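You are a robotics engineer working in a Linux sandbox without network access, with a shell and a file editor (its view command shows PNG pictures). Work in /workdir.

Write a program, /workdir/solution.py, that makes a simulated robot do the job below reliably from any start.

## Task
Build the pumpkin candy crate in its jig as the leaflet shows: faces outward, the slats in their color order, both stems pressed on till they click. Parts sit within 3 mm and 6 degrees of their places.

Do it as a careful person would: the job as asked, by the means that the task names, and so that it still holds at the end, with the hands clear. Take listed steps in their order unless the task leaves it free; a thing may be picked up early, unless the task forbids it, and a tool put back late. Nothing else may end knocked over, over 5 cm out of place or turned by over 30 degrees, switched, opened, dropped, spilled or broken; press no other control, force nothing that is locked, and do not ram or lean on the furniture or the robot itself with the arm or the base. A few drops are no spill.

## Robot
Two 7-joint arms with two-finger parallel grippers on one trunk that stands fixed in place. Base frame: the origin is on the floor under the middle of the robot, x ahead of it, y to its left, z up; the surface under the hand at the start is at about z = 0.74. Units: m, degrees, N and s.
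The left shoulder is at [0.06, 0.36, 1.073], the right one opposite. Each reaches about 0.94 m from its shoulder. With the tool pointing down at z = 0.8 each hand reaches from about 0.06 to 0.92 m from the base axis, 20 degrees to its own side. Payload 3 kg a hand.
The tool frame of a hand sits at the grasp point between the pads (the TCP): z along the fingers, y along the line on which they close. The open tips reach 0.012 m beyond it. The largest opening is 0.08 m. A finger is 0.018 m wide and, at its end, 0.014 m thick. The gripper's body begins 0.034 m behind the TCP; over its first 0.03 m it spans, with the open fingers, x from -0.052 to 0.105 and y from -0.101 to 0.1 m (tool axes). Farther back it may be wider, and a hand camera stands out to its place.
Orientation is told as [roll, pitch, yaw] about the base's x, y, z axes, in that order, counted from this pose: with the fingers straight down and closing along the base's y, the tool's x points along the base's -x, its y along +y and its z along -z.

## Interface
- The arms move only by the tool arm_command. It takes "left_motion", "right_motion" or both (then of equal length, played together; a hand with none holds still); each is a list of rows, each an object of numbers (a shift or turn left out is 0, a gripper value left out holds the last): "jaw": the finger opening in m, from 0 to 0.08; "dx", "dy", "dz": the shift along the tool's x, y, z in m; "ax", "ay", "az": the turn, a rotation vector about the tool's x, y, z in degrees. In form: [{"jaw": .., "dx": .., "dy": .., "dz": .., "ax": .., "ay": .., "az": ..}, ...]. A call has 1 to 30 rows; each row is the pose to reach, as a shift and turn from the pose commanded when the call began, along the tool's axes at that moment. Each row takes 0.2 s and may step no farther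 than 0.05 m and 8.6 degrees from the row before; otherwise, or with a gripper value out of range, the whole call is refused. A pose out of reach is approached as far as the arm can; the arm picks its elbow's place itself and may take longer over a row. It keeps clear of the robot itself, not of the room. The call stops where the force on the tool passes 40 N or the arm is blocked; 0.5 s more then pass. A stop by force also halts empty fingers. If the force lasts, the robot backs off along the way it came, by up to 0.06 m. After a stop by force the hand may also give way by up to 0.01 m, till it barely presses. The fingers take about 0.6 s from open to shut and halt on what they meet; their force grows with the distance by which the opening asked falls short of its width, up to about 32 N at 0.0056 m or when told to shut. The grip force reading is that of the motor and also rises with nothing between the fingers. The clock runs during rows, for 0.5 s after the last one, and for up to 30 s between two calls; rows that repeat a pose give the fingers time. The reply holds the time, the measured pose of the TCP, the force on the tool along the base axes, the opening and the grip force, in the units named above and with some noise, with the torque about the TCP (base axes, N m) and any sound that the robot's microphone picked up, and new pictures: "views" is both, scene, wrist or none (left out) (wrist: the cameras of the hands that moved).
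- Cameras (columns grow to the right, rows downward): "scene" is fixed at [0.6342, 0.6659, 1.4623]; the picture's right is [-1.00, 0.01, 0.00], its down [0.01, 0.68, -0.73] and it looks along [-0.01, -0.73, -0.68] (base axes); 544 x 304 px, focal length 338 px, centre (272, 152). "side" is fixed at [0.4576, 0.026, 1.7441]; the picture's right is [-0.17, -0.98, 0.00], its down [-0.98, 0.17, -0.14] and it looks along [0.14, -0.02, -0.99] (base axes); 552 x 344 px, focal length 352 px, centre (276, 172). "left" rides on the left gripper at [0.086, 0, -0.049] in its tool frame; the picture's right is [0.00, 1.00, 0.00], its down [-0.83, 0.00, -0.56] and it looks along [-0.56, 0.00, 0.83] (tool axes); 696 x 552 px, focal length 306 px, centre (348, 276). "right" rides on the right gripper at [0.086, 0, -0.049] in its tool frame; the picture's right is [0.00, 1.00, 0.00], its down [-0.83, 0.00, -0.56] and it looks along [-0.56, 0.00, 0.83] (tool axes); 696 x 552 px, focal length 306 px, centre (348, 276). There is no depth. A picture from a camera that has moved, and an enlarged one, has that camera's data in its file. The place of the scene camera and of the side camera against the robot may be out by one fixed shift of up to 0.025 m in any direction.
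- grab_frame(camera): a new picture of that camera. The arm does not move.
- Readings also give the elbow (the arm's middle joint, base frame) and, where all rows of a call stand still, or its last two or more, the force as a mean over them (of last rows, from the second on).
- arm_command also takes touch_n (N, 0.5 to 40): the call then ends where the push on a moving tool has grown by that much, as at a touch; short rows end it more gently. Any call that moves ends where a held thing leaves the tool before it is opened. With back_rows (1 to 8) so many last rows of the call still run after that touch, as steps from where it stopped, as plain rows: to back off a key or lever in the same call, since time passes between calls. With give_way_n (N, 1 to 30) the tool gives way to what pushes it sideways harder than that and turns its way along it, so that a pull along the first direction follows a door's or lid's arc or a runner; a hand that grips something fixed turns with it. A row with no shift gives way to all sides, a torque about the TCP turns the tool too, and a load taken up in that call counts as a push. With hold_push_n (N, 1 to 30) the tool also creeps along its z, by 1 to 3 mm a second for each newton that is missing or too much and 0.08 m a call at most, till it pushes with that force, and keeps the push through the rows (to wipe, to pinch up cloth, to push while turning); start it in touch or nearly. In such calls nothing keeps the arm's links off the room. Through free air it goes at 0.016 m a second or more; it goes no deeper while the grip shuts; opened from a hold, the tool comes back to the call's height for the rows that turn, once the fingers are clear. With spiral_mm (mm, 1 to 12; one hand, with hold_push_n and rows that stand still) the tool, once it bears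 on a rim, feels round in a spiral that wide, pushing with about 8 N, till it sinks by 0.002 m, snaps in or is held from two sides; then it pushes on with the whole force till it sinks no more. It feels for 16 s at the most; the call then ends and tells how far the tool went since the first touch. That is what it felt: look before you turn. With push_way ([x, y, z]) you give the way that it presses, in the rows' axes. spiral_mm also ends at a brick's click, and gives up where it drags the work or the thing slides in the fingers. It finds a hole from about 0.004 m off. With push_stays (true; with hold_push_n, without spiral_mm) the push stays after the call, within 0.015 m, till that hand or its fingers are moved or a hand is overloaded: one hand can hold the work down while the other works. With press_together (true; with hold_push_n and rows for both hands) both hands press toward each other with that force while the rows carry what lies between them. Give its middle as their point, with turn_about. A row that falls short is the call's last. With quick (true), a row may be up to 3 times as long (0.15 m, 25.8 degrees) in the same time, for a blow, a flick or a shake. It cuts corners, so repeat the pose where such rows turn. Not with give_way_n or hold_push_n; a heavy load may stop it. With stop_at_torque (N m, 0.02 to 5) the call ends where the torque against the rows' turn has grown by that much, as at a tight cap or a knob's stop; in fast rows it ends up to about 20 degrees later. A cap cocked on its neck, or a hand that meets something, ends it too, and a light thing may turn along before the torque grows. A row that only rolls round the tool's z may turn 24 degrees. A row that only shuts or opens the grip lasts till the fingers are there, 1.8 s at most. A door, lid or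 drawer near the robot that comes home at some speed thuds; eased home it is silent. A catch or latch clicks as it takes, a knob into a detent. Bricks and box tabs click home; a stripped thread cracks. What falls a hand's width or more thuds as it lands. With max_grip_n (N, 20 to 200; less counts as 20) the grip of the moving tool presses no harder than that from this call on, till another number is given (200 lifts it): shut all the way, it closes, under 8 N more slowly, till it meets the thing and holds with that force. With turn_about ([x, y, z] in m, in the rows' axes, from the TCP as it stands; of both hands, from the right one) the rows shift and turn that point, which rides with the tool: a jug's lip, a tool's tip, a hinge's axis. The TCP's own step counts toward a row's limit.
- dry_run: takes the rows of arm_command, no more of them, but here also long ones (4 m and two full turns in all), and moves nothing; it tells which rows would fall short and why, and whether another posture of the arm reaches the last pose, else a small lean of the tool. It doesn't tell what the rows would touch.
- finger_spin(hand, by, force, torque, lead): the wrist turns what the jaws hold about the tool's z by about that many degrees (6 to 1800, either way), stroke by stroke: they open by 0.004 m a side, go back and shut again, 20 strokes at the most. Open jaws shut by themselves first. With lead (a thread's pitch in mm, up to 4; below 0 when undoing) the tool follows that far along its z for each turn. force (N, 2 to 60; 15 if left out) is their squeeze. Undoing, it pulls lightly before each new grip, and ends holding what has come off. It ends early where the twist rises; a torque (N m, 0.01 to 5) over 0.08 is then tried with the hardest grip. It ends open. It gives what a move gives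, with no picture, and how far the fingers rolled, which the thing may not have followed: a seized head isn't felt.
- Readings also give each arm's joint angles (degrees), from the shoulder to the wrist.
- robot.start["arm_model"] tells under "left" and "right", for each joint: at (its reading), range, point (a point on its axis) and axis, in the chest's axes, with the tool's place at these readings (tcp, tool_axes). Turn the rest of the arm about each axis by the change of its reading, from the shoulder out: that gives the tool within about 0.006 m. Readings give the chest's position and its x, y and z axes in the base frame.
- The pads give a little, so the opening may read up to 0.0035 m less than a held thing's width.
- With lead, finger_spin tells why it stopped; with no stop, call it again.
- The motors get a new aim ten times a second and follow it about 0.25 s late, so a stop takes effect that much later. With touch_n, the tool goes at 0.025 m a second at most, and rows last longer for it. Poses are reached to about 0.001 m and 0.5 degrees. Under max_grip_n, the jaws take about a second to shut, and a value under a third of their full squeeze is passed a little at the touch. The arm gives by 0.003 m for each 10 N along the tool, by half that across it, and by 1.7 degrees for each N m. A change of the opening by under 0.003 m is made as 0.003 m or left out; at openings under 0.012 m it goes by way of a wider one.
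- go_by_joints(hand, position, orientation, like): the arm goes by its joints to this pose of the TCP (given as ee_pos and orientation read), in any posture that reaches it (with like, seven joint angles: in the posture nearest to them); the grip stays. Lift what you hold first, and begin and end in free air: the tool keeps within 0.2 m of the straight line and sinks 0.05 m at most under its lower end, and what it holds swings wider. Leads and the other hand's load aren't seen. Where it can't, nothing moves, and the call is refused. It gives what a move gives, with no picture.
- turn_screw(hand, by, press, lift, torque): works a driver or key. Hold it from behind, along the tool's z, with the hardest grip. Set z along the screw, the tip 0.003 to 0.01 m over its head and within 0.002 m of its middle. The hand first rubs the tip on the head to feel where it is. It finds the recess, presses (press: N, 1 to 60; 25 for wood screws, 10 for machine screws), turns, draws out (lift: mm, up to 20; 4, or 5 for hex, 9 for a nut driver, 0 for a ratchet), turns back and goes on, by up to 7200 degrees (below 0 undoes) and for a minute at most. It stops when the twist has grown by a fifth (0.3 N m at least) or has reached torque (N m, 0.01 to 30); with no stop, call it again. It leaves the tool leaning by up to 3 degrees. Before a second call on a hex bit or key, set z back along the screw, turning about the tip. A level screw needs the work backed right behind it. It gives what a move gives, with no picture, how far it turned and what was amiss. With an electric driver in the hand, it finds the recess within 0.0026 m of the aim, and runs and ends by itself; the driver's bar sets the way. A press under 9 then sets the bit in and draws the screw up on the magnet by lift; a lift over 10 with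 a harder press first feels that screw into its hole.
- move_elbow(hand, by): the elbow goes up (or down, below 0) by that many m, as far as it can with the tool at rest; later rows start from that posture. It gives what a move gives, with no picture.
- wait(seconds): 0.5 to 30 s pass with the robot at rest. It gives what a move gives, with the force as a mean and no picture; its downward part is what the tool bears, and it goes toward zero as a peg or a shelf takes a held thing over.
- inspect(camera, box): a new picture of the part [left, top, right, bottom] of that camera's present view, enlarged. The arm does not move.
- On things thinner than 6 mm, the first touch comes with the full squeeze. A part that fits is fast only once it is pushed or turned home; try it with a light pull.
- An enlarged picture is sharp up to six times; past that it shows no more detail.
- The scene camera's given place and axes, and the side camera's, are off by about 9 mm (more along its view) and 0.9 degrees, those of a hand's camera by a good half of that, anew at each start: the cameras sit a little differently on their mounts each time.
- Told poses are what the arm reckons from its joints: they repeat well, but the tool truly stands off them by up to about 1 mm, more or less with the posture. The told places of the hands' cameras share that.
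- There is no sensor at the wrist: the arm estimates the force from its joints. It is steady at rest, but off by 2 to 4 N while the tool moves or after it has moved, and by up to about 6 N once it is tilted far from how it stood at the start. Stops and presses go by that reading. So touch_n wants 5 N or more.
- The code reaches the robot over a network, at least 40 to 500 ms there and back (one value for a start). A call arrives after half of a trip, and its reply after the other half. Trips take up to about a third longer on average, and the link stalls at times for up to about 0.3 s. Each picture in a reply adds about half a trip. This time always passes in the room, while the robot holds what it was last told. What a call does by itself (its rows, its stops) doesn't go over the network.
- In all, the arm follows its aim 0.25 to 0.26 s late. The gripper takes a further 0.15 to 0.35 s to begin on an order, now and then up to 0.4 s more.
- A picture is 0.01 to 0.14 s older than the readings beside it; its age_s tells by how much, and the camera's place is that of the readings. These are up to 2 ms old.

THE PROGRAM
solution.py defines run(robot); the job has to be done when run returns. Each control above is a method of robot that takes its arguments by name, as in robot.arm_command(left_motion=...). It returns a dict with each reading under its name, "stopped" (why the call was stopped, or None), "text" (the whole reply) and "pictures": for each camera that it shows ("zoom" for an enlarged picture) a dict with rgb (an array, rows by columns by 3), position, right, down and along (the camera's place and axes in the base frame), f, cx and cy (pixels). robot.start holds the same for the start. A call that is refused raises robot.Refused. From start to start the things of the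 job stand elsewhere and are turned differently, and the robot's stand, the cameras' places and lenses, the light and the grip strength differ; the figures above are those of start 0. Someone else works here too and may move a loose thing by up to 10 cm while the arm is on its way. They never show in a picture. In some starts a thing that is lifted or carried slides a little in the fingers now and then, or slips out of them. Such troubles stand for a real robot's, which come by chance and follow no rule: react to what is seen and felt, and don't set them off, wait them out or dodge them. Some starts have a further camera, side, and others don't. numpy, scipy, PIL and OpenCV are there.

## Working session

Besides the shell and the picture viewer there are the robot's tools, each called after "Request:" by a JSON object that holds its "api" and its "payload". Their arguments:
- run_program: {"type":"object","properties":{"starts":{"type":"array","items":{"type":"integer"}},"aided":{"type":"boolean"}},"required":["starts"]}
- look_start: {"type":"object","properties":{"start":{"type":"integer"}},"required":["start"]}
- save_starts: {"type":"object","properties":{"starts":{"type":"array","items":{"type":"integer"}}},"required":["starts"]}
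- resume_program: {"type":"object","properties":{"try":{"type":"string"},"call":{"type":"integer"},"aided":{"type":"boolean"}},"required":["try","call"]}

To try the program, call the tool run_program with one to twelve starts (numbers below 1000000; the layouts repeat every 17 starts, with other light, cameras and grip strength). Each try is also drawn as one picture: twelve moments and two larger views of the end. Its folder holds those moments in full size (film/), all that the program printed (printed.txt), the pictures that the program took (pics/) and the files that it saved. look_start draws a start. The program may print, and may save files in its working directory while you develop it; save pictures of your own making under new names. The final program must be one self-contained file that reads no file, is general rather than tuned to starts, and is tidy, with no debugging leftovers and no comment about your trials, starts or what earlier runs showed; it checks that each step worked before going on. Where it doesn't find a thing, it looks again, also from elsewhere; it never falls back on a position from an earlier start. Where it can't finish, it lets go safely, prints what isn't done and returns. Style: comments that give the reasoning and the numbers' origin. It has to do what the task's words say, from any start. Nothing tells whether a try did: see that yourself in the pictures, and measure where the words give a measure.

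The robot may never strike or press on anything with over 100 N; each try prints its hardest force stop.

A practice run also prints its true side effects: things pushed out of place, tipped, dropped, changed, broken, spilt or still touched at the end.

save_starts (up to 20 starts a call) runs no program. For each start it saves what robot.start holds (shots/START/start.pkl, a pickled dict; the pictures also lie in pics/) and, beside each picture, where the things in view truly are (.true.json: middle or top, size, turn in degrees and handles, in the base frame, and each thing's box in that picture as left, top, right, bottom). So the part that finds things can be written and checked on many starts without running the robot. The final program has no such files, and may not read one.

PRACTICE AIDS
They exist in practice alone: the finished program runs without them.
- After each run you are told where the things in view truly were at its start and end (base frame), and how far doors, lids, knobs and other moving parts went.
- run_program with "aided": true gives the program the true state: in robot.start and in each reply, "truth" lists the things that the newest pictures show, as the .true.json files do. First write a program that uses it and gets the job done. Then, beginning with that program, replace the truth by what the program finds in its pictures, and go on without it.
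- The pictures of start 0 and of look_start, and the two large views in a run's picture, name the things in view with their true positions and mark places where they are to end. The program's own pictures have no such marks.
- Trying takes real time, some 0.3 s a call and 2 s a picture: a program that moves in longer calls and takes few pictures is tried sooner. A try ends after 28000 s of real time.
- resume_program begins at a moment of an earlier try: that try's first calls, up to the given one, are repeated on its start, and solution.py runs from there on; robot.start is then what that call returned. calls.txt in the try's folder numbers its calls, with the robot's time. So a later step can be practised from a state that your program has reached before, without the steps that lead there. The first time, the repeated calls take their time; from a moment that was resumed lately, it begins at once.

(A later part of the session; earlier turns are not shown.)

```bash
cd /workdir; cat src/f_job.py
```

```text
# ---------------------------------------------------------------- the job

ARM_PLAY = (0.8, 0.8, 0.8, 0.1, 0.1, 0.1)  # the tool stands up to 1 mm off its told pose
MOUNT_PLAY = (3, 3, 6, 0.5, 0.5, 0.5)  # a hand camera's given place is off most along its view
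GRIP_PLAY = (2.5, 0.4, 2.5, 0.5, 3, 0.5)  # a held part can slide and pivot between the pads, but hardly across them
SEAT_PLAY = (0.5, 0.5, 0.2, 0.2, 0.2, 0.5)  # the joints of the kit have about 0.5 mm to either side
SEEN, FOUND, SURE = 0.2, 0.25, 0.5  # levels of support
# Free spots before the jig for a stem, which is best laid with its top toward the robot.
LAY_BYS = [(pose(x, y, BOARD_Z, yaw=yaw) @ pose(10) @ LYING, abs(yaw) / 5)
           for (x, y), yaw in product(((-112, -80), (-112, 80), (-190, -85), (-190, 85)), range(-90, 91, 30))]


class Job:
    def __init__(self, robot):
        self.robot = robot
        self.stand = Body(np.eye(4))
        self.arms = self.left, self.right = [Arm(robot, side, self.stand) for side in ('left', 'right')]
        self.floor, self.board, self.rack, self.rests = (Body(np.eye(4), s) for s in (FLOOR, BOARD, RACK, RESTS))
        self.fixtures = [self.floor, self.board, self.rack, self.rests] + [Body(np.eye(4), s) for s in (CLEATS, RAILS, TABLE)]
        # The board's slots fix where the parts wait; each one is looked at before it is taken.
        self.ends = [Part('end', pose(15, y, -2)) for y in (-190, -275)]
        self.dividers = [Part('divider', pose(-145, y, -2)) for y in (-190, -275)]
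        self.slats = [Part('slat', pose(x, 235, -4, yaw=90)) for x in NOTCHES]
        self.dowel = Part('dowel', pose(-156, 0, -4, yaw=90))
        self.stems = [Part('stem', pose(-155, 122, -7), pose(-155, -122, -7)) for _ in range(2)]
        self.parts = self.ends + self.dividers + self.slats + [self.dowel] + self.stems
        self.placed, self.first_views = [], []

    def other(self, arm):
        return self.right if arm is self.left else self.left

    def holder(self, part):
        return next((arm for arm in self.arms if arm.load is part), None)

    def scene(self, *without):
        return self.fixtures + [part for part in self.parts if not part.lost and part not in without]

    def obstacles(self, arm):
        return self.scene(arm.load) + self.other(arm).hand()

    def travel(self, arm, goal, jaw=None):
        arm.tool.T = np.eye(4)
        arm.travel(goal, self.obstacles(arm), jaw)

    def park(self, *arms):
        """Takes the hands out of each other's way, the higher one first."""
        for arm in sorted(arms, key=lambda arm: -arm.tool.world[2, 3]):
            post = aimed((-50, 40 * arm.sign, 0), -60 * arm.sign, 45, 600)
            if apart(arm.tool.world, post)[0] > 10:
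                self.travel(arm, post)
            arm.straighten()

    # ------------------------------------------------------------ looking

    def picture(self, arm, points):
        arm.tool.T = np.eye(4)
        return arm.picture(points, arm.hand()[:3] + self.other(arm).hand())

    def watch(self, arm, target, stations, screens=()):
        """Takes the camera to the first (heading, slope, distance) from which the target is in plain view."""
        hands = self.other(arm).hand()
        for heading, slope, distance in stations:
            T = aimed(target, heading, slope, distance)
            eye, moving = put(T, MOUNT[:3, 3]), hand(Body(T), arm.opening)
            hidden = any(body.meets(eye, [target], 10)[0] < 1 for body in hands[2:]) or any(
                body.meets(eye, [target])[0] < 1 for body in screens)
            if (arm.slack(T) > 10 and not hidden and clearance(moving, hands, 60) >= 60
                    and clearance(moving, self.scene()) >= 30 and arm.reaches(T)):
                self.travel(arm, T)
                return True
        return False

    def find_kit(self):
        """Finds the board anywhere in view by its colours: dark floor and slats, orange ends, pale wood."""
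        swatches = [((95, 65, 50), product(range(-50, 51, 20), range(-95, 96, 19), [0])),
                    ((235, 190, 125), product((-125, -105, -85, 85, 100), range(-140, 141, 20), [BOARD_Z])),
                    ((200, 85, 20), product(range(-35, 66, 25), (-190, -275), (50, 75, 100))),
                    ((65, 65, 55), product(NOTCHES, range(175, 296, 30), [3]))]
        X, expected = map(np.array, zip(*[(p, np.log(np.add(c, 25))) for c, points in swatches for p in points]))
        expected -= expected.mean(0)
        for x, y in ((-250, 220), (-330, 330)):
            for arm in self.arms:
                arm.move(pose(x, y * arm.sign, 300) @ DOWN, step=40)
            views = [self.picture(arm, box(2000, 2000, 0)) for arm in self.arms]

            def match(poses):
                total = 0
                for view in views:
                    uv = view.pixels(spread(poses, X))
                    inside = view.within(uv)[..., None]
                    seen = sample(cv2.GaussianBlur(view.image, (0, 0), 1.5), uv) * inside
                    seen -= seen.sum(1, keepdims=True) / inside.sum(1, keepdims=True).clip(1) * inside
                    total = total + (seen * expected).sum((1, 2)) / np.sqrt((seen ** 2).sum((1, 2)) + 5)
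                return total

            guesses = nudge(RNG.uniform(-1, 1, (20000, 6)) * [200, 350, 0, 0, 0, 180])
            self.stand.T = inv(hunt(match, guesses, np.array([15, 15, 0, 0, 0, 6]), 7))
            free = {self.stand: (6, 6, 1, 0, 0, 1), **{arm.mount: MOUNT_PLAY for arm in self.arms}}
            fit(list(product(views, self.landmarks())), free, self.scene(), (16, 8, 0))
            if support(views, self.floor, self.scene()) > 0.3:
                return views
            self.stand.T = np.eye(4)
        raise Trouble('the kit is nowhere in view')

    def landmarks(self):
        """What stands still and has clear edges."""
        return [self.floor, self.board, self.rack] + [
            part for part in self.parts if part.parent is None and not part.lost and part.kind.name != 'stem']

    def survey(self):
        """Wide pictures of the board and the table round it, from all sides."""
        views = []
        for arm in self.arms:
            s = arm.sign
            self.park(self.other(arm))
            for target, heading, slope in (((-60, 130 * s, 0), 0, 56), ((-30, 330 * s, 0), -20 * s, 70), ((-60, 200 * s, 0), -75 * s, 45),
                                           ((-60, 60 * s, 0), -25 * s, 35), ((-80, 60 * s, 0), 50 * s, 56)):
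                if self.watch(arm, target, [(heading, slope, d) for d in (300, 350, 400)]):
                    views.append(self.picture(arm, box(2000, 2000, 0)))
        self.park(*self.arms)
        return views

    def calibrate(self):
        """Fits the kit's place and both cameras' mounts to pictures from all round; turned views tell them apart."""
        views = self.find_kit() + self.survey()
        free = {self.stand: (3, 3, 1.5, 0.1, 0.1, 0.5), **{arm.mount: MOUNT_PLAY for arm in self.arms}}
        fit(list(product(views, self.landmarks())), free, self.scene(), (10, 5))
        for end in self.ends:
            self.find_face(end, views)
        free.update({view.tool: np.multiply(ARM_PLAY, 0.5) for view in views})
        fit(list(product(views, self.landmarks())), free, self.scene(), (0, 0))
        return views

    def regroup(self):
        """Draws both hands back, and looks whether the board has been shifted: it only lies on the table."""
        self.park(*self.arms)
        views, before = [self.picture(arm, box(400, 660, 0)) for arm in self.arms], self.stand.T
        fits = []
        for play, spans in (((0.01, 0.01, 0, 0, 0, 0), (0,)), ((6, 6, 0, 0, 0, 1), (16, 6, 0)), ((30, 30, 0, 0, 0, 3), (70, 25, 8, 0))):
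            self.stand.T = before
            fit(list(product(views, self.landmarks())), {self.stand: play}, self.scene(), spans)
            fits.append((np.mean([support(views, body, self.scene()) for body in (self.board, self.rack)]) - 0.1 * bool(fits), self.stand.T))
        self.stand.T = max(fits, key=lambda fit: fit[0])[1]

    def colours(self, views, body, X):
        """The colours (as logarithms) of these points of the body, wherever they are seen."""
        X = put(body.world, X)
        seen = [sample(view.image, view.pixels(X))[view.sees(X, self.scene(), body)] for view in views]
        return np.vstack(seen + [np.empty((0, 3))])

    def looks_at(self, part, views):
        """The views at hand and then, if those have not settled the question, close-ups of the part."""
        yield views
        yield self.close_ups(put(part.world, part.middle), part.size + 30)

    def find_face(self, end, views):
        """Turns the end's model so that its +y is the side with the black eyes and mouth."""
        for views in self.looks_at(end, views):
            dark = []
            for y in (10, -10):
                red = self.colours(views, end, list(product(range(-38, 39, 2), [y], range(20, 93, 2))))[:, 0]
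                # A face blackens about a quarter of this field, a back none of it; unseen counts as in between.
                dark.append(np.mean(red < np.percentile(red, 70) - 0.6) if len(red) > 700 else 0.08)
            if abs(dark[0] - dark[1]) > 0.03:
                end.T = end.T @ pose(yaw=180 * (dark[1] > dark[0]))
                return
        end.lost = True
        raise Trouble("an end's face cannot be told from its back")

    def sort_slats(self, views):
        """Puts the slats in the leaflet's order: black, green, purple. Green less blue tells the three apart."""
        X = list(product(range(-70, 71, 5), (-3, 3), (3, 6, 9)))
        for views in self.looks_at(self.slats[2], views):
            tint = {slat: np.median(self.colours(views, slat, X), axis=0) @ (0, 1, -1) for slat in self.slats}
            purple, black, green = np.reshape(sorted(self.slats, key=tint.get), (3, 2))
            if min(tint[black[0]] - tint[purple[1]], tint[green[0]] - tint[black[1]]) > 0.08:
                self.slats = [*black, *green, *purple]
                for slat, colour in zip(self.slats, np.repeat(['black', 'green', 'purple'], 2)):
                    slat.call(colour + ' slat')
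                return
        raise Trouble('the slats are not two each of three colours')

    def frame(self, arm, points):
        """A picture of the points and what is round them, with the tool's true place fitted to the landmarks."""
        view = self.picture(arm, np.vstack([points + corner for corner in box(50, 50, 30)]))
        fit(list(product([view], self.landmarks())), {view.tool: ARM_PLAY}, self.scene(), (3,))
        return view

    def settle(self, part, views, play):
        """Fits the part to the views, looking farther afield only while the fit is poor. Gives its support."""
        scene, holder, fits = self.scene(), part.parent, []
        pivot = Body(np.eye(4), parent=holder) if holder else Body(pose(*put(part.world, part.middle)))
        part.ride_on(pivot)
        start, reach = pivot.T, max(play[:3])
        for scale, spans in ((1, (0, 0)), (1, (3 * reach, reach)), (3, (8 * reach, 3 * reach, reach))):
            pivot.T = start
            fit(list(product(views, [part])), {pivot: np.multiply(play, scale)}, scene, spans)
            fits.append((support(views, part, scene) - 0.02 * len(fits), pivot.T))
            if len(fits) > 1 and max(fit[0] for fit in fits) > SURE:
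                break
        pivot.T = max(fits, key=lambda fit: fit[0])[1]
        free = {pivot: np.multiply(play, 0.5), **{view.tool: ARM_PLAY for view in views}}
        free.update({end: SEAT_PLAY for end in self.ends if end in self.placed and end is not part})
        fit(list(product(views, [body for body in self.landmarks() if body is not part] + [part])), free, scene, (0, 0))
        part.ride_on(holder)
        return support(views, part, scene)

    def measure(self, part, arms, play):
        """Looks at the part where it should be. Tells whether it is there."""
        points = put(part.world, part.shape.corners)
        return self.settle(part, [self.frame(arm, points) for arm in arms], play) > SEEN

    def confirm(self, part, arm, play):
        if not self.measure(part, [arm], play):
            part.lost = True
            raise Trouble('it is not where it was')

    def close_ups(self, target, size):
        """Up to four pictures of a spot, from well apart."""
        views = []
        for arm in sorted(self.arms, key=lambda arm: -arm.sign * target[1]):
            self.park(self.other(arm))
            for heading, slope in ((-70, 55), (0, 40), (0, 85), (70, 55), (-130, 60)):
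                stations = [(heading * arm.sign + turn, slope + steeper, distance + size) for steeper in (0, 15, -15)
                            for distance in (150, 230) for turn in (0, -20, 20) if slope + steeper < 90]
                if len(views) < 4 and self.watch(arm, target, stations, self.scene()):
                    views.append(self.frame(arm, target + box(size, size, 0)))
            if len(views) > 2:
                break
        return views

    def spots(self, part, views):
        """Places to look for the part: below where it was last, then where wide pictures show its tint."""
        if part.T is not None:
            yield put(part.world, part.middle) * (1, 1, 0)
        traces, tried = [Traces(view, part, self.scene()) for view in views or self.survey()], []
        for trace in traces if part.T is not None else []:
            earlier = min(self.first_views, key=lambda view: apart(view.tool.world, trace.view.tool.world) @ (1, 5))
            trace.discount(Traces(earlier, part, self.scene()))

        def allowed(poses):
            return np.all([np.linalg.norm(poses[:, :3, 3] - spot, axis=1) > part.size / 2 for spot in tried], axis=0)

        for _ in range(3):
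            tried.append(put(track_down(part, traces, allowed), part.middle))
            yield tried[-1]

    def guesses(self, part, views, spot, likely):
        """Poses that the part may have near the spot: the likely ones, then some by its traces, well apart."""
        traces, tried = [Traces(view, part, self.scene()) for view in views], []

        def allowed(poses):
            fresh = [((poses[:, :3, :3] * T[:3, :3]).sum((1, 2)) < 1 + 2 * np.cos(np.radians(30)))
                     | (np.linalg.norm(poses[:, :3, 3] - put(T, part.middle), axis=1) > part.size / 3) for T in tried]
            return (np.linalg.norm(poses[:, :3, 3] - spot, axis=1) < part.size + 30) & np.all(fresh, axis=0)

        yield from [T for T in likely if T is not None and allowed(T[None])[0]]
        for _ in range(2 if part in self.stems else 4):
            T = track_down(part, traces, allowed)
            tried += [T @ turn for turn in part.kind.turns]
            yield T

    def recognise(self, part, views, spot, slots):
        """Puts the part's model where its edges fit best near the spot. Gives the support, or 0 if it isn't there."""
< truncated lines 265-271 >
...s nor cuts into anything, though it may lie on a thing that isn't modelled.
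            if all(np.linalg.norm(put(slot, part.middle) - put(part.T, part.middle)) > 3 for slot in slots):
                seen -= 0.04 * np.clip(abs(clearance([part], self.scene(part))) - 2.5, 0, 5)
            fits.append((seen, part.T))
            if fits[-1][0] > SURE:
                break
        best, part.T = max(fits, key=lambda fit: fit[0])
        part.lost = best == FOUND
        return 0 if part.lost else best

    def find(self, part, seats=(), views=None):
        """Finds a part that may lie anywhere and anyhow: by its traces from afar, then by its edges from near."""
        slots = [*part.homes, *[seat.where() for seat in seats]]
        for spot in self.spots(part, views):
            for _ in range(2):  # if it turns out to lie at the pictures' edge, they are taken anew
                part.lost, near = True, self.close_ups(spot, part.size + 30)
                best = len(near) > 1 and self.recognise(part, near, spot, slots)
                if not best or np.hypot(*(put(part.T, part.middle) - spot)[:2]) < 50:
                    break
                spot = put(part.T, part.middle)
            if best:
                part.play, seen = REST_PLAY, part.T
                # Shadows can bend the fit of a thin part, so its height and slope are taken from what it rests on.
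                for _ in range(3):
                    part.rest(self.scene(part))
                if self.settle(part, near, REST_PLAY) < best - 0.06:
                    part.T, part.play = seen, LOOSE_PLAY
                if part in self.ends:
                    self.find_face(part, near)
                return part.level()
        raise Trouble('it is nowhere to be seen')

    # ------------------------------------------------------------ moving a part

    def grasp(self, part, arm, grip):
        """Looks at the part once more from 60 mm off, and closes the fingers on it."""
        giver = self.holder(part)
        self.travel(arm, backed(part.world @ grip.T, 60), grip.opening)
        if giver:
            self.measure_held(part)
        else:
            self.confirm(part, arm, part.play)
        goal = part.world @ grip.T
        arm.move(backed(goal, 45))
        if arm.move(goal, step=5, touch=12):  # the tips may just have met what a thin part lies on
            arm.move(backed(arm.tool.world, 1.5))
        there = apart(arm.tool.world, goal)[0] < 4
        if there:
            arm.set_jaws(0)
        # A stem that is met at a slant turns between the pads, to as little as its girth.
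        if not there or not min(grip.width, 22 if part in self.stems else np.inf) - 4 < arm.opening < grip.width + 4:
            self.let_go(arm, grip, 60)
            part.failed.append(goal)
            part.lost = not giver
            raise Trouble('the fingers did not close on it')
        if giver:
            giver.unload()
        part.T, part.parent, arm.load, arm.grip = inv(grip.T), arm.tool, part, grip

    def pick(self, part, plan):
        self.grasp(part, plan.arm, plan.grip)
        plan.arm.move(raised(plan.arm.tool.world, 25), step=6)

    def let_go(self, arm, grip, distance):
        arm.unload()
        arm.set_jaws(grip.opening)
        arm.move(backed(arm.tool.world, distance), step=10)

    def hand_over(self, part, plan):
        giver = self.other(plan.arm)
        self.travel(giver, plan.start @ inv(part.T))
        self.grasp(part, plan.arm, plan.grip)
        giver.set_jaws(giver.grip.opening)
        giver.move(giver.tool.world @ pose(z=-70), step=10)
        self.park(giver)

    def push(self, part, arm, T, shift):
        self.travel(arm, raised(T, 40), 0)
        if not arm.move(T, step=4, touch=8):
            arm.move(shift @ T, step=4, touch=8)
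            part.T = shift @ part.T
        arm.move(raised(pose(*-shift[:3, 3] * 0.04) @ arm.tool.world, 50), step=10)
        part.lost = True

    def patches(self, part, spots):
        """Seats at those of the (pose, cost) spots on the board that leave room round the part."""
        others = [body for body in self.scene(part) if body.shape not in (BOARD, TABLE)]
        return [Seat(lambda T=T: T, 15, 0, cost=cost + (15 - gap) / 2, turns=[pose()])
                for T, cost in spots if (gap := clearance([Body(T, part.shape)], others, 15)) > 4]

    def set_down(self, arm):
        """Lays the held part on a free patch of the board. It may roll or tip there, so it has to be found again."""
        part, planner = arm.load, Planner(arm.load, self.scene(arm.load))
        X = put(part.world, part.shape.corners)
        as_it_hangs = [(pose(x, y, BOARD_Z, yaw=yaw) @ pose(*-X.mean(0)[:2], -X[:, 2].min()) @ part.world, 0)
                       for x, y, yaw in product((-180, -115, -50), range(-280, 281, 40), range(0, 360, 90))]
        plan = (part in self.stems and planner.place(arm, self.patches(part, LAY_BYS))
                or planner.place(arm, self.patches(part, as_it_hangs)))
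        if not plan:
            raise Trouble('there is nowhere to lay it')
        self.travel(arm, plan.goal(20) @ plan.grip.T)
        arm.move(plan.goal(0.5) @ plan.grip.T, step=3, touch=8)
        self.let_go(arm, arm.grip, 60)
        part.lost = True

    def measure_held(self, part):
        if not self.measure(part, self.arms, GRIP_PLAY):
            raise Trouble('it is not seen in the fingers')

    def line_up(self, part, plan, height):
        """Brings the part over its seat, till the cameras find it within the joint's play of 0.4 mm."""
        for tolerance in (0.4, 0.5, 0.6, 0.7, 0.8, 1.0):
            plan.arm.move(plan.goal(height) @ inv(part.T), step=6, touch=12)
            self.measure_held(part)
            miss = part.miss(plan.goal(height))
            if np.abs(miss[:, :2].mean(0)).max() < tolerance and np.abs(miss).max() < tolerance + 0.8:
                return
        raise Trouble('it will not line up')

    def lower(self, part, plan, height):
        """Moves the part straight up or down to so far above its seat, and tells whether it got there."""
        arm = plan.arm
        arm.move(raised(arm.tool.world, plan.goal(height)[2, 3] - part.world[2, 3]), step=4, touch=12)
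        self.measure_held(part)
        return np.abs(part.miss(plan.goal(max(height, 0)))).max() < 2.5

    def insert(self, part, plan):
        arm, seat, watcher = plan.arm, plan.seat, self.other(plan.arm)
        self.travel(arm, plan.goal(seat.clear + 15) @ inv(part.T))
        target = put(plan.goal(seat.entry), part.shape.corners.mean(0))
        self.watch(watcher, target, [(-watcher.sign * heading, slope, distance) for distance in (320, 390)
                                     for slope in (35, 45) for heading in (50, 35, 65, 20, 80)])
        self.measure_held(part)
        if (apart(part.T, inv(plan.grip.T)) > (3, 4)).any() and Planner(part, self.scene(part)).crowding(
                replace(plan.grip, T=inv(part.T)), plan.goal(plan.drop)) == np.inf:
            raise Trouble('it has slid too far in the fingers')
        if seat.clear > seat.entry:
            self.line_up(part, plan, seat.clear + 4)
        for _ in range(4):
            self.line_up(part, plan, seat.entry + 3)
            # A long way down is begun with a short one: a part that has caught on a rim shows by lagging behind.
            if (seat.entry < 25 or self.lower(part, plan, seat.entry - 9)) and self.lower(part, plan, plan.drop or -1):
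                self.let_go(arm, plan.grip, min(seat.clear + 30, 90))
                part.T = plan.goal()
                part.lost = not self.measure(part, self.arms, (0.6, 0.6, 2, 0.8, 0.8, 0.4))
                return
            self.lower(part, plan, seat.entry + 10)
        raise Trouble('it will not go in')

    def carry_on(self, part, arm, seats):
        """Takes a held part one stage on: into a seat, or else to where it can be gripped anew."""
        planner, other = Planner(part, self.scene(part)), self.other(arm)
        plan = planner.place(arm, seats)
        if not plan and part not in self.stems:
            self.park(*self.arms)  # from here neither arm is in the way of the other's dry runs
            plan = planner.place(arm, seats) or planner.relay(arm, other, seats) or planner.relay(arm, other)
        if not plan:
            self.set_down(arm)
        elif plan.arm is arm:
            self.insert(part, plan)
        else:
            self.hand_over(part, plan)

    def take_for_seat(self, part, seats):
        """Picks the part up, unless it sits in a seat. Then that one is struck off, and this tells so."""
        for seat, turn in product(seats, part.kind.turns):
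            if part.sits(seat.where() @ turn):
                if part in self.stems:
                    self.press(part)
                self.placed.append(part)
                seats.remove(seat)
                return True
        goals = [seats] + [self.patches(part, LAY_BYS)] * (part in self.stems) + [None]
        planners = [Planner(part, self.scene(part), gap) for gap in (7, 3.5)]
        if plan := next(filter(None, (planner.fetch(self.arms, goal) for goal, planner in product(goals, planners))), None):
            self.pick(part, plan)
        elif push := planners[1].shove(self.arms):
            self.push(part, *push)
        else:
            part.lost = True
            raise Trouble('no hand can get at it')

    def take_aside(self, stem, _):
        """Picks a stem up now if it would be harder to get at beside the finished crate. Tells if there is no need."""
        if stem.world[0, 3] < -95:  # there it is open to the robot's side
            return True
        now, later = (Planner(stem, bodies).fetch(self.arms, self.patches(stem, LAY_BYS))
                      for bodies in (self.scene(stem), self.fixtures + [Body(np.eye(4), CRATE)]))
        if not now or later and later.cost < now.cost + 3:
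            return True
        self.pick(stem, now)

    def deliver(self, part, seats, take):
        """Goes on from whatever state the part is in, held, lost or lying, till there is no more need to take it."""
        troubles = in_a_row = 0
        for _ in range(20):
            try:
                if in_a_row:
                    self.regroup()
                arm = self.holder(part)
                if arm and in_a_row > 1:  # what has failed twice is begun afresh, with a new look and a new grip
                    self.set_down(arm)
                elif arm:
                    self.carry_on(part, arm, seats)
                else:
                    if part.lost:
                        self.find(part, seats)
                    self.park(*self.arms)
                    if take(part, seats):
                        return
                in_a_row = 0
            except Trouble as trouble:
                print(f'Trouble with the {part.name}: {trouble}.')
                troubles, in_a_row = troubles + 1, in_a_row + 1
                if troubles == 7:
                    break
        raise Trouble(f'the {part.name} could not be put in place')

    def clicks(self):
        return self.left.clicks + self.right.clicks

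    def press(self, stem):
        """Presses the stem on with shut fingertips, harder each time, till it clicks."""
        poses = [pose(*put(stem.world, (0, 0, 28 + 12)), yaw=yaw) @ DOWN for yaw in range(0, 360, 90)]
        arm, T = min(product(self.arms, poses), key=lambda way: strain(*way) + 0.01 * way[0].lean_and_yaw(way[1])[2])
        self.travel(arm, raised(T, 30), 0)
        self.confirm(stem, arm, SEAT_PLAY)
        for push in (18, 27, 35, 35):  # such fits take 5 to about 25 N, and the arm itself stops at 40
            if self.clicks() <= len(set(self.stems) & set(self.placed)):
                arm.move(raised(T, 2))
                arm.move(raised(T, -26), step=1.5, touch=push)  # the arm gives by 3 mm for each 10 N
                arm.move(raised(T, 30))
        self.confirm(stem, arm, SEAT_PLAY)

    def between_ends(self, x, z):
        """The pose of a part that spans the two ends as they really stand, so far from their middles."""
        a, b = sorted((put(end.world, (x * end.world[0, 0], 0, 100)) for end in self.ends), key=lambda p: p[1])
        return pose(*(a + b)[:2] / 2, z, yaw=np.degrees(np.arctan2(*(b - a)[1::-1])))

    def steps(self):
        """The leaflet's steps: the parts of each, and their seats."""
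        yield self.ends, [Seat(lambda s=s: pose(0, 82 * s, 0, yaw=90 - 90 * s), 15, 15) for s in (1, -1)]
        for level in range(3):
            z = 13 + 26 * level  # a slat's lower edge meets the grooves' lips at 106
            yield self.slats[2 * level:2 * level + 2], [
                Seat(lambda x=x, z=z: self.between_ends(x, z), 119 - z, 119 - z, (0, 4, 8)) for x in (48, -48)]
        # A divider has only 2.5 mm to either side as it passes the slats' top edges at 78.
        yield self.dividers, [Seat(lambda y=y: pose(0, y, 0), 93, 15, (6, 8, 10)) for y in (24, -24)]
        yield [self.dowel], [Seat(lambda: self.between_ends(0, 104.5), 13.5, 13.5)]
        yield self.stems, [Seat(lambda end=end: end.world @ STEM_HOLE, 10, 10, (1.5, 3.5)) for end in self.ends]

    def build(self):
        views = self.first_views = self.calibrate()
        self.sort_slats(views)
        for stem in self.stems:
            try:
                self.find(stem, views=views)
            except Trouble:
                break  # it is looked for again once the rack is empty
        self.park(*self.arms)
        for parts, seats in self.steps():
            for part in parts:
                for stem in self.stems:
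                    if part in self.ends and not stem.lost:
                        self.deliver(stem, [], self.take_aside)
                self.weigh(seats, [twin for twin in parts if twin is not part and twin not in self.placed], part)
                self.deliver(part, seats, self.take_for_seat)
                print(f'The {part.name} is in place.')
        if self.clicks() < 2:
            raise Trouble('a stem was pressed on, but no click was heard')

    def weigh(self, seats, twins, part):
        """Gives each seat the cost of what taking it leaves for the part's twin."""
        for seat, other in zip(seats, seats[::-1]):
            seat.cost = 0
            for twin in twins:
                plan = not twin.lost and Planner(twin, self.scene(twin, part)).fetch(self.arms, [replace(other, cost=0)])
                seat.cost = plan.cost if plan else 50


def run(robot):
    job = Job(robot)
    try:
        job.build()
    except (Trouble, robot.Refused) as trouble:
        print('Not finished:', trouble)
    for arm in sorted(job.arms, key=lambda arm: arm.load is not None):
        try:
            job.park(arm)
            if arm.load:
                job.set_down(arm)
                job.park(arm)
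        except (Trouble, robot.Refused) as trouble:
            print(f'The {arm.side} hand could not withdraw:', trouble)
```

```bash
cd /workdir; sed -n 260,275p src/f_job.py; cat src/a_geometry.py src/b_model.py
```

```text
            tried += [T @ turn for turn in part.kind.turns]
            yield T

    def recognise(self, part, views, spot, slots):
        """Puts the part's model where its edges fit best near the spot. Gives the support, or 0 if it isn't there."""
        fits, tools = [(FOUND, part.T)], [view.tool.T for view in views]
        for T in self.guesses(part, views, spot, [part.T, *slots]):
            part.T, part.lost = T, False
            seen = self.settle(part, views, LOOSE_PLAY)
            for view, tool in zip(views, tools):  # a wrong guess must not bend the next one
                view.tool.T = tool
            # A true fit neither hovers nor cuts into anything, though it may lie on a thing that isn't modelled.
            if all(np.linalg.norm(put(slot, part.middle) - put(part.T, part.middle)) > 3 for slot in slots):
                seen -= 0.04 * np.clip(abs(clearance([part], self.scene(part))) - 2.5, 0, 5)
            fits.append((seen, part.T))
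            if fits[-1][0] > SURE:
"""Builds the pumpkin candy crate in its jig.

The program keeps a model of the kit and fits its edges to the hand cameras' pictures. Each part
is picked by whichever hand and grip has room, lined up over its seat under both cameras, lowered,
and looked at again before the next one is begun.

Lengths are in mm and angles in degrees. Places are in the kit's frame: its origin is the middle
of the crate floor's top, y runs along the floor toward the slat rails, and z is up.
"""
from contextlib import suppress
from dataclasses import dataclass, replace
from itertools import product

import cv2
import numpy as np
from scipy.ndimage import gaussian_filter1d
from scipy.optimize import linprog
from scipy.spatial import ConvexHull
from scipy.spatial.transform import Rotation

RNG = np.random.default_rng(0)


class Trouble(Exception):
    """A step did not come out as it should."""


# ---------------------------------------------------------------- poses and shapes

def pose(x=0.0, y=0.0, z=0.0, roll=0.0, pitch=0.0, yaw=0.0):
    T = np.eye(4)
    T[:3, :3] = Rotation.from_euler('xyz', [roll, pitch, yaw], degrees=True).as_matrix()
    T[:3, 3] = x, y, z
    return T


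def nudge(v):
    """The pose (or poses) of a shift followed by a rotation vector."""
    v = np.asarray(v, float)
    T = np.tile(np.eye(4), v.shape[:-1] + (1, 1))
    T[..., :3, :3] = Rotation.from_rotvec(v[..., 3:], degrees=True).as_matrix()
    T[..., :3, 3] = v[..., :3]
    return T


def offset(A, B):
    """The shift and rotation vector that lead from pose A to pose B, in A's axes."""
    D = inv(A) @ B
    return np.r_[D[:3, 3], Rotation.from_matrix(D[:3, :3]).as_rotvec(degrees=True)]


def apart(A, B):
    """The distance and the angle between two poses."""
    return np.linalg.norm(offset(A, B).reshape(2, 3), axis=1)


def raised(T, height):
    T = T.copy()
    T[2, 3] += height
    return T


def backed(T, distance):
    """The tool's pose drawn back as steeply upward as it can go with a part between its fingers."""
    way = np.array([0, 0, 1]) - T[2, 1] * T[:3, 1]
    return pose(*distance * way / np.linalg.norm(way)) @ T


def put(T, X):
    return np.asarray(X) @ T[:3, :3].T + T[:3, 3]


def spread(poses, X):
    """The points as each of the poses puts them."""
    return np.einsum('nij,kj->nki', poses[:, :3, :3], X) + poses[:, None, :3, 3]


inv = np.linalg.inv


class Shape:
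    """A solid made of convex pieces, each given by its corners, with a point on every mm of its edges."""

    def __init__(self, *pieces, paint=-np.inf):
        self.paint, self.planes, rows = paint, [], []  # below the height of its paint it is bare
        for corners in pieces:
            hull = ConvexHull(corners)
            self.planes.append(np.unique(hull.equations.round(5), axis=0))
            for i, k in product(range(len(hull.simplices)), range(3)):
                j = hull.neighbors[i, k]
                sides = hull.equations[[i, j], :3]
                if i < j and sides[0] @ sides[1] < 0.9999:
                    a, b = corners[np.delete(hull.simplices[i], k)]
                    n = int(np.ceil(np.linalg.norm(b - a)))
                    rows += [np.r_[a + (s + 0.5) / n * (b - a), (b - a) / n, sides.ravel()] for s in range(n)]
        rows = np.array(rows)
        X, _, n1, n2 = np.split(rows, 4, axis=1)
        # Where two pieces meet flush, the solid goes on past one face only: that is no edge.
        inside = [self.distance(X + 0.3 * way) < 0 for way in (n1 - n2, n2 - n1, n1 + n2)]
        seam = (inside[0] ^ inside[1]) & ~inside[2]
        # Facets of a round surface meet at under 30 degrees; they show only as its outline.
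        sharp = (n1 * n2).sum(1) < 0.85
        self.sharp = sharp[~(seam & sharp)]
        self.points, self.steps, self.n1, self.n2 = np.split(rows[~(seam & sharp)], 4, axis=1)
        self.corners = np.vstack(pieces)
        self.low, self.high = self.corners.min(0), self.corners.max(0)
        self.bounds = np.c_[np.vstack([np.eye(3), -np.eye(3)]), np.r_[-self.high, self.low]]

    def extremes(self, n, above=-np.inf):
        """So many of its points above that height, each as far as can be from those before."""
        X = self.points[self.points[:, 2] >= above]
        chosen, gaps = [], np.full(len(X), np.inf)
        for _ in range(n):
            chosen.append(X[gaps.argmax()])
            gaps = np.minimum(gaps, np.linalg.norm(X - chosen[-1], axis=1))
        return np.array(chosen)

    def distance(self, X):
        """At least how far the points are outside the solid; below 0 inside."""
        return np.min([(X @ P[:, :3].T + P[:, 3]).max(1) for P in self.planes], axis=0)

    def meets(self, eye, X, swell):
        """At what fraction of the way from the eye to each point the solid, swollen by so much, is first met."""
        def entry(planes, A, B):
            a = A @ planes[:, :3].T + planes[:, 3] - swell
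            rate = (B - A) @ planes[:, :3].T + 1e-9
            enters = np.where(rate < 0, -a / rate, 0).max(1).clip(0)
            return np.where(enters < np.where(rate > 0, -a / rate, np.inf).min(1), enters, np.inf)

        first = entry(self.bounds, eye, X)
        if (near := first < np.inf).any():
            A, B = np.broadcast_to(eye, X.shape)[near], X[near]
            first[near] = np.min([entry(planes, A, B) for planes in self.planes], axis=0)
        return first


def box(*sizes):
    """Corners of a box; each size is a (from, to) pair, or a length about the origin."""
    return np.array(list(product(*[(-v / 2, v / 2) if np.isscalar(v) else v for v in sizes])), float)


def slab(outline, y0, y1):
    return np.array([(x, y, z) for x, z in outline for y in (y0, y1)], float)


def lathe(*rings):
    a = np.radians(np.arange(0, 360, 15))
    return np.vstack([np.c_[r * np.cos(a), r * np.sin(a), np.full(len(a), z)] for r, z in rings])


def slotted(xs, ys, zs, slots):
    """The boxes that are left of a block round its slots, each given as (x, y, half length, half width)."""
    cuts = sorted({*xs, *[x + s * l for x, _, l, _ in slots for s in (-1, 1)]})
    for strip in zip(cuts, cuts[1:]):
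        walls = [y + s * w for x, y, l, w in slots if abs(np.mean(strip) - x) < l for s in (-1, 1)]
        yield from (box(strip, span, zs) for span in np.reshape(sorted([*ys, *walls]), (-1, 2)))


def mirrored(outline):
    return outline + [(-x, z) for x, z in outline]


class Body:
    """A frame, with or without a shape, that may ride on another one."""

    def __init__(self, T, shape=None, parent=None):
        self.T, self.shape, self.parent, self.tint = T, shape, parent, None

    @property
    def world(self):
        return self.T if self.parent is None else self.parent.world @ self.T

    def ride_on(self, parent):
        self.T, self.parent = self.world if parent is None else inv(parent.world) @ self.world, parent

    def meets(self, eye, X, swell=0.0):
        back = inv(self.world)
        return self.shape.meets(put(back, eye), put(back, X), swell)


def clearance(these, those, enough=30.0):
    """The narrowest gap between two sets of bodies. Convex solids first meet at an edge of one of them."""
    gap = enough
    for a, b in product(these, those):
        D = inv(b.world) @ a.world
        for T, probe, solid in ((D, a.shape, b.shape), (inv(D), b.shape, a.shape)):
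            C = put(T, probe.corners)
            if np.maximum(C.min(0) - solid.high, solid.low - C.max(0)).max() > gap:
                break
            X = put(T, probe.points[::3])
            X = X[np.maximum(X - solid.high, solid.low - X).max(1) < gap]
            if len(X):
                gap = min(gap, solid.distance(X).min())
    return gap


# ---------------------------------------------------------------- the kit and the hands
# Sizes are measured from calibrated close-up pictures, to about 0.3 mm where parts mate.

DOWN = pose(pitch=180)  # the tool with its fingers straight down, closing along y
BOARD_Z, TABLE_Z = -20, -29
AHEAD = np.array([750, 0, 769])  # in the robot's frame: amid its work space, as high as the floor's top

# The floor and the rack each have a mortise for each end and a slot for each divider.
MORTISE, SLOT = (30.5, 10.5), (25.4, 3.4)
FLOOR = Shape(*slotted((-62, 62), (-105, 105), (BOARD_Z, 0),
                       [(0, s * y, *size) for y, size in ((82, MORTISE), (24, SLOT)) for s in (-1, 1)]))
RACK = Shape(*slotted((-190, 70), (-304.5, -160.5), (BOARD_Z, -2),
                      [(x, y, *size) for x, size in ((15, MORTISE), (-145, SLOT)) for y in (-190, -275)]))
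BOARD = Shape(box((-210, 110), 660, (TABLE_Z, BOARD_Z)))
CLEATS = Shape(*[cleat * (s, s, 1) for s in (-1, 1)
                 for cleat in (box((62.5, 76.5), 164, (BOARD_Z, -8)), box(86, (105.5, 119.5), (BOARD_Z, -8)))])
# The slats wait on edge in two notched rails, the dowel in two forks, and the stems in two blocks.
NOTCHES = np.arange(-175, 36, 42)
TEETH = np.reshape(sorted([-196, *NOTCHES - 3.4, *NOTCHES + 3.4, 56]), (-1, 2))
RAILS = Shape(*[box(xs, (y - 9, y + 9), zs) for y in (179, 291)
                for xs, zs in [((-196, 56), (BOARD_Z, -17))] + [(tooth, (-17, -7)) for tooth in TEETH]])
RESTS = Shape(*[box((a, b), (y - 7, y + 7), (BOARD_Z, top)) for y in (-50, 50)
                for a, b, top in ((-172, -162.4, -3), (-162.4, -149.6, -10), (-149.6, -140, -3))],
              *[box((-167, -143), (y - 12, y + 12), (BOARD_Z, -7)) for y in (-122, 122)])
CRATE = Shape(box(150, 184, (0, 112)))  # the room that the finished crate takes up
TABLE = Shape(box((-330, 400), 1400, (TABLE_Z - 30, TABLE_Z)))

# An end stands on its shoulder with its face toward +y. Its back has two grooves for the slats
# and a notch for the dowel, all 9 deep; its top has the stem's hole.
PUMPKIN = [(58, 0), (69, 26), (73.4, 39.5), (74.8, 54), (72.8, 70), (67.5, 82.5), (59.7, 93.8), (51.4, 101),
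           (44.6, 106), (34, 110), (20, 112), (6.4, 112)]
END = Shape(slab(mirrored(PUMPKIN), -1, 10), box(60, 20, (-15, 0)), box(12.8, (-10, -1), (0, 98.5)),
            *[slab([(s * x, z) for x, z in piece], -10, -1) for s in (-1, 1)
              for piece in (PUMPKIN[:8] + [(51.4, 0)], PUMPKIN[8:] + [(6.4, 0), (44.6, 0)])])
STEM_HOLE = pose(0, 4.5, 112)
SLAT = Shape(np.vstack([box(160, 6, 24), box(158, 4, 26)]))
DIVIDER = Shape(slab(mirrored([(42.5, 0), (42.5, 63), (35.5, 70)]), -3, 3), box(50, 6, (-15, 0)), paint=-0.1)
DOWEL = Shape(lathe((5, -80), (6, -79), (6, 79), (5, 80))[:, [2, 1, 0]])
STEM = Shape(lathe((2.2, -10), (3, -9), (3, 0)), lathe((13, 0), (13, 3), (8.5, 6)),
             lathe((8.5, 6), (7.5, 26), (6, 28)), paint=-0.1)
LYING = pose(z=13.3, pitch=103, yaw=180)  # a stem at rest on the rims of its flange and top

# The paints and woods, as the logarithms of red over green and of blue over green.
TINTS = {'end': (0.64, -0.62), 'divider': (0.12, -0.18), 'dowel': (0.21, -0.37), 'stem': (-0.18, -0.5),
         'black slat': (0.14, -0.15), 'green slat': (-0.15, -0.52), 'purple slat': (0.31, 0.26)}

# The hand in its tool frame: the palm, one finger, and what rides on the palm and behind it.
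PALM = Shape(box(38, 202, (-105, -35)))
FINGER = Shape(np.vstack([box(18, (0, 14), (11, 12)), box(21, (0, 25), (-35, -20))]))
WRIST = Shape(box((-52, -19), 32, (-80, -45)),
              slab([(71, -63), (97, -50), (109, -69), (85, -82)], -15, 15),
              slab([(19, -93), (19, -101), (80, -69), (80, -77)], -6, 6),
              lathe((31, -92), (31, -108)), lathe((44, -108), (60, -125), (60, -260)))
MOUNT = pose(86, 0, -49, roll=-34.2, yaw=90)  # the hand camera, before it is calibrated


@dataclass(eq=False)
class Grip:
    """A way to hold a part: the tool's pose on it, the width between the pads, and how unwelcome it is."""
    T: np.ndarray
    width: float
    cost: float = 0.0
    true: bool = True  # whether the part keeps its pose as the pads close on it
    gap: float = 7  # on each side of the part, as the fingers go past it

    @property
    def opening(self):
        return self.width + 2 * self.gap


def grips(width, spots, tilts, frame=np.eye(4), true=True):
    """Grips that close along the frame's y at the (x, z, cost) spots, with the camera on either side."""
    return [Grip(frame @ pose(x, 0, z, pitch=tilt) @ pose(yaw=yaw) @ DOWN, width, cost + 0.1 * abs(tilt), true)
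            for (x, z, cost), tilt, yaw in product(spots, tilts, (0, 180))]


def stem_grips(yaw):
    """Grips on a lying stem that close at an angle to its girth. It is stubby enough for the pads to span it."""
    frame = inv(LYING) @ pose(-10, yaw=yaw)
    y = put(inv(frame), STEM.corners)[:, 1]
    frame, cost = frame @ pose(y=(y.min() + y.max()) / 2), abs(yaw) / 15
    by_the_tips = [grips(np.ptp(y), [(x, 16.5, cost + 4)], [7.5 * x], frame, False) for x in (-6, 6)]  # for a far reach
    return sum(by_the_tips, grips(np.ptp(y), [(0, z, cost) for z in (13.5, 16.5)], range(-45, 46, 15), frame, yaw == 0))


def rim_grips(shape, width):
    """Grips on a fallen plate's two faces, at whichever part of its rim stands out."""
    frames = [pose(z=(shape.low + shape.high)[2] / 2, pitch=angle) for angle in range(45, 316, 45)]
    return [grip for frame in frames for X in [put(inv(frame), shape.corners)] for x, _, z in [X[X[:, 2] > X[:, 2].max() - 1].mean(0)]
            for grip in grips(width, [(x, z - 12, 10), (x, z, 14)], (0, -20, 20), frame)]


def tenon_grips(width, heights):
    """Grips for a plate that lies flat. Only its tenon is narrow enough for the jaws."""
    return [grip for roll, z in product((90, -90), heights)
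            for grip in grips(width, [(0, z, 10 + z / 2)], TILTS[:5], pose(z=-11.5, roll=roll) @ pose(yaw=90))]


@dataclass
class Kind:
    name: str
    shape: Shape
    grips: list
    turns: list  # the turns after which the part is the same as before
    axis: int = None  # of a round part


HALF_TURN = [pose(), pose(yaw=180)]
TILTS = (0, -10, 10, -20, 20, -30, 30)
KINDS = {kind.name: kind for kind in (
    Kind('end', END, grips(20, [(0, 89, 0), (0, 93, 2), (0, 99, 5)], TILTS + (-40, 40))
         + rim_grips(END, 20) + tenon_grips(60, (3, 6)), [pose()]),
    # The hand follows a slat down between the ends only if its camera hangs out over one of them.
    # One that lies flat is taken by its edges, off its middle, which leaves room for the other hand.
    Kind('slat', SLAT, grips(6, [(x, z, x / 20 + z - 9) for x in (0, 20, 32, 41, 47) for z in (9, 12)], range(-20, 21, 5))
         + grips(6, [(68, 9, 8), (68, 15, 12)], range(-45, 46, 15))
         + grips(26, [(x, z, 8 + abs(x - 50) / 10 + z / 2) for x in (0, 25, 50, 72) for z in (5, 10, 13)], range(-60, 61, 15), pose(roll=90)),
         HALF_TURN + [pose(roll=180), pose(pitch=180)]),
    # The palm cannot sink below the ends' tops, so a divider is held by its rim.
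    Kind('divider', DIVIDER, grips(6, [(x, 73, x / 20) for x in (0, 12, 22)], TILTS[:5])
         + rim_grips(DIVIDER, 6) + tenon_grips(50, (5, 10, 13)), HALF_TURN),
    Kind('dowel', DOWEL, grips(12, [(x, z, x / 10 + z - 1) for x in (0, 25, 50, 68) for z in (1, 7.5)], TILTS)
         + grips(12, [(70, z, 12) for z in (3, 7.5)], (-60, -45, 45, 60)), HALF_TURN, 0),
    # A hand that leans on a lying stem can stand it up; any other grip only serves to lay it elsewhere.
    Kind('stem', STEM, grips(23, [(0, 21, 0)], TILTS[:3]) + grips(25, [(-6, 17, 0)], (-58, -66))
         + [grip for yaw in range(-75, 91, 15) for grip in stem_grips(yaw)],
         [pose(yaw=a) for a in range(0, 360, 30)], 2))}


RACK_PLAY = (1, 1, 0.3, 0.5, 0.5, 1)
LOOSE_PLAY = (1.5, 1.5, 1.5, 3, 3, 3)
REST_PLAY = (1.5, 1.5, 0.2, 0.3, 0.3, 3)


class Part(Body):
    def __init__(self, kind, *homes):
        """homes are the slots in which it may wait. A stem may lie anywhere, so it begins as lost."""
        self.kind, self.homes, self.lost = KINDS[kind], homes, kind == 'stem'
        super().__init__(None if self.lost else homes[0], self.kind.shape)
        self.middle = self.shape.extremes(60, self.shape.paint).mean(0)
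        self.size = (self.shape.high - self.shape.low).max()
        self.failed = []  # the tool's poses at which the fingers did not get hold of it
        self.play = LOOSE_PLAY if self.lost else RACK_PLAY
        self.call(kind)

    def call(self, name):
        self.name, self.tint = name, TINTS.get(name)

    def level(self):
        """Rolls the model of a round part about its axis, till its y lies level as its grips expect."""
        k, R = self.kind.axis, self.T[:3, :3]
        if k is not None and abs(R[2, k]) < 0.99:
            y = np.cross((0, 0, 1), R[:, k])
            self.T[:3, :3] = Rotation.align_vectors([R[:, k], y], np.eye(3)[[k, 1]])[0].as_matrix()

    def rest(self, bodies):
        """Lets the model sink, and tip by up to 8 degrees, till its middle is as low as the bodies under it allow."""
        X, middle = put(self.T, self.shape.points[::2]), put(self.T, self.middle)
        over = X + (0, 0, 5)
        room = np.min([body.meets(over, over - (0, 0, 1)) for body in bodies], axis=0).clip(0, 200) - 5
        lift = np.c_[np.ones(len(X)), np.radians(np.cross(X - middle, (0, 0, 1))[:, :2])]
        free = room > -4.9  # the others lie against a wall
        z, *tip = linprog((1, 0, 0), -lift[free], room[free], bounds=[(-8, 20), (-8, 8), (-8, 8)]).x
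        self.T = nudge([*middle + (0, 0, z), *tip, 0]) @ pose(*-middle) @ self.T

    def miss(self, goal):
        """How far the corners that go in first, the lowest ones, are from where they would be at the goal."""
        there = put(goal, self.shape.corners)
        return (put(self.world, self.shape.corners) - there)[there[:, 2] < there[:, 2].min() + 1.5]

    def sits(self, goal):
        """Whether it is at the goal, with something in hand on the task's 3 mm and 6 degrees."""
        distance, angle = apart(self.world @ pose(*self.middle), goal @ pose(*self.middle))
        return distance < 2.6 and angle < 5
```

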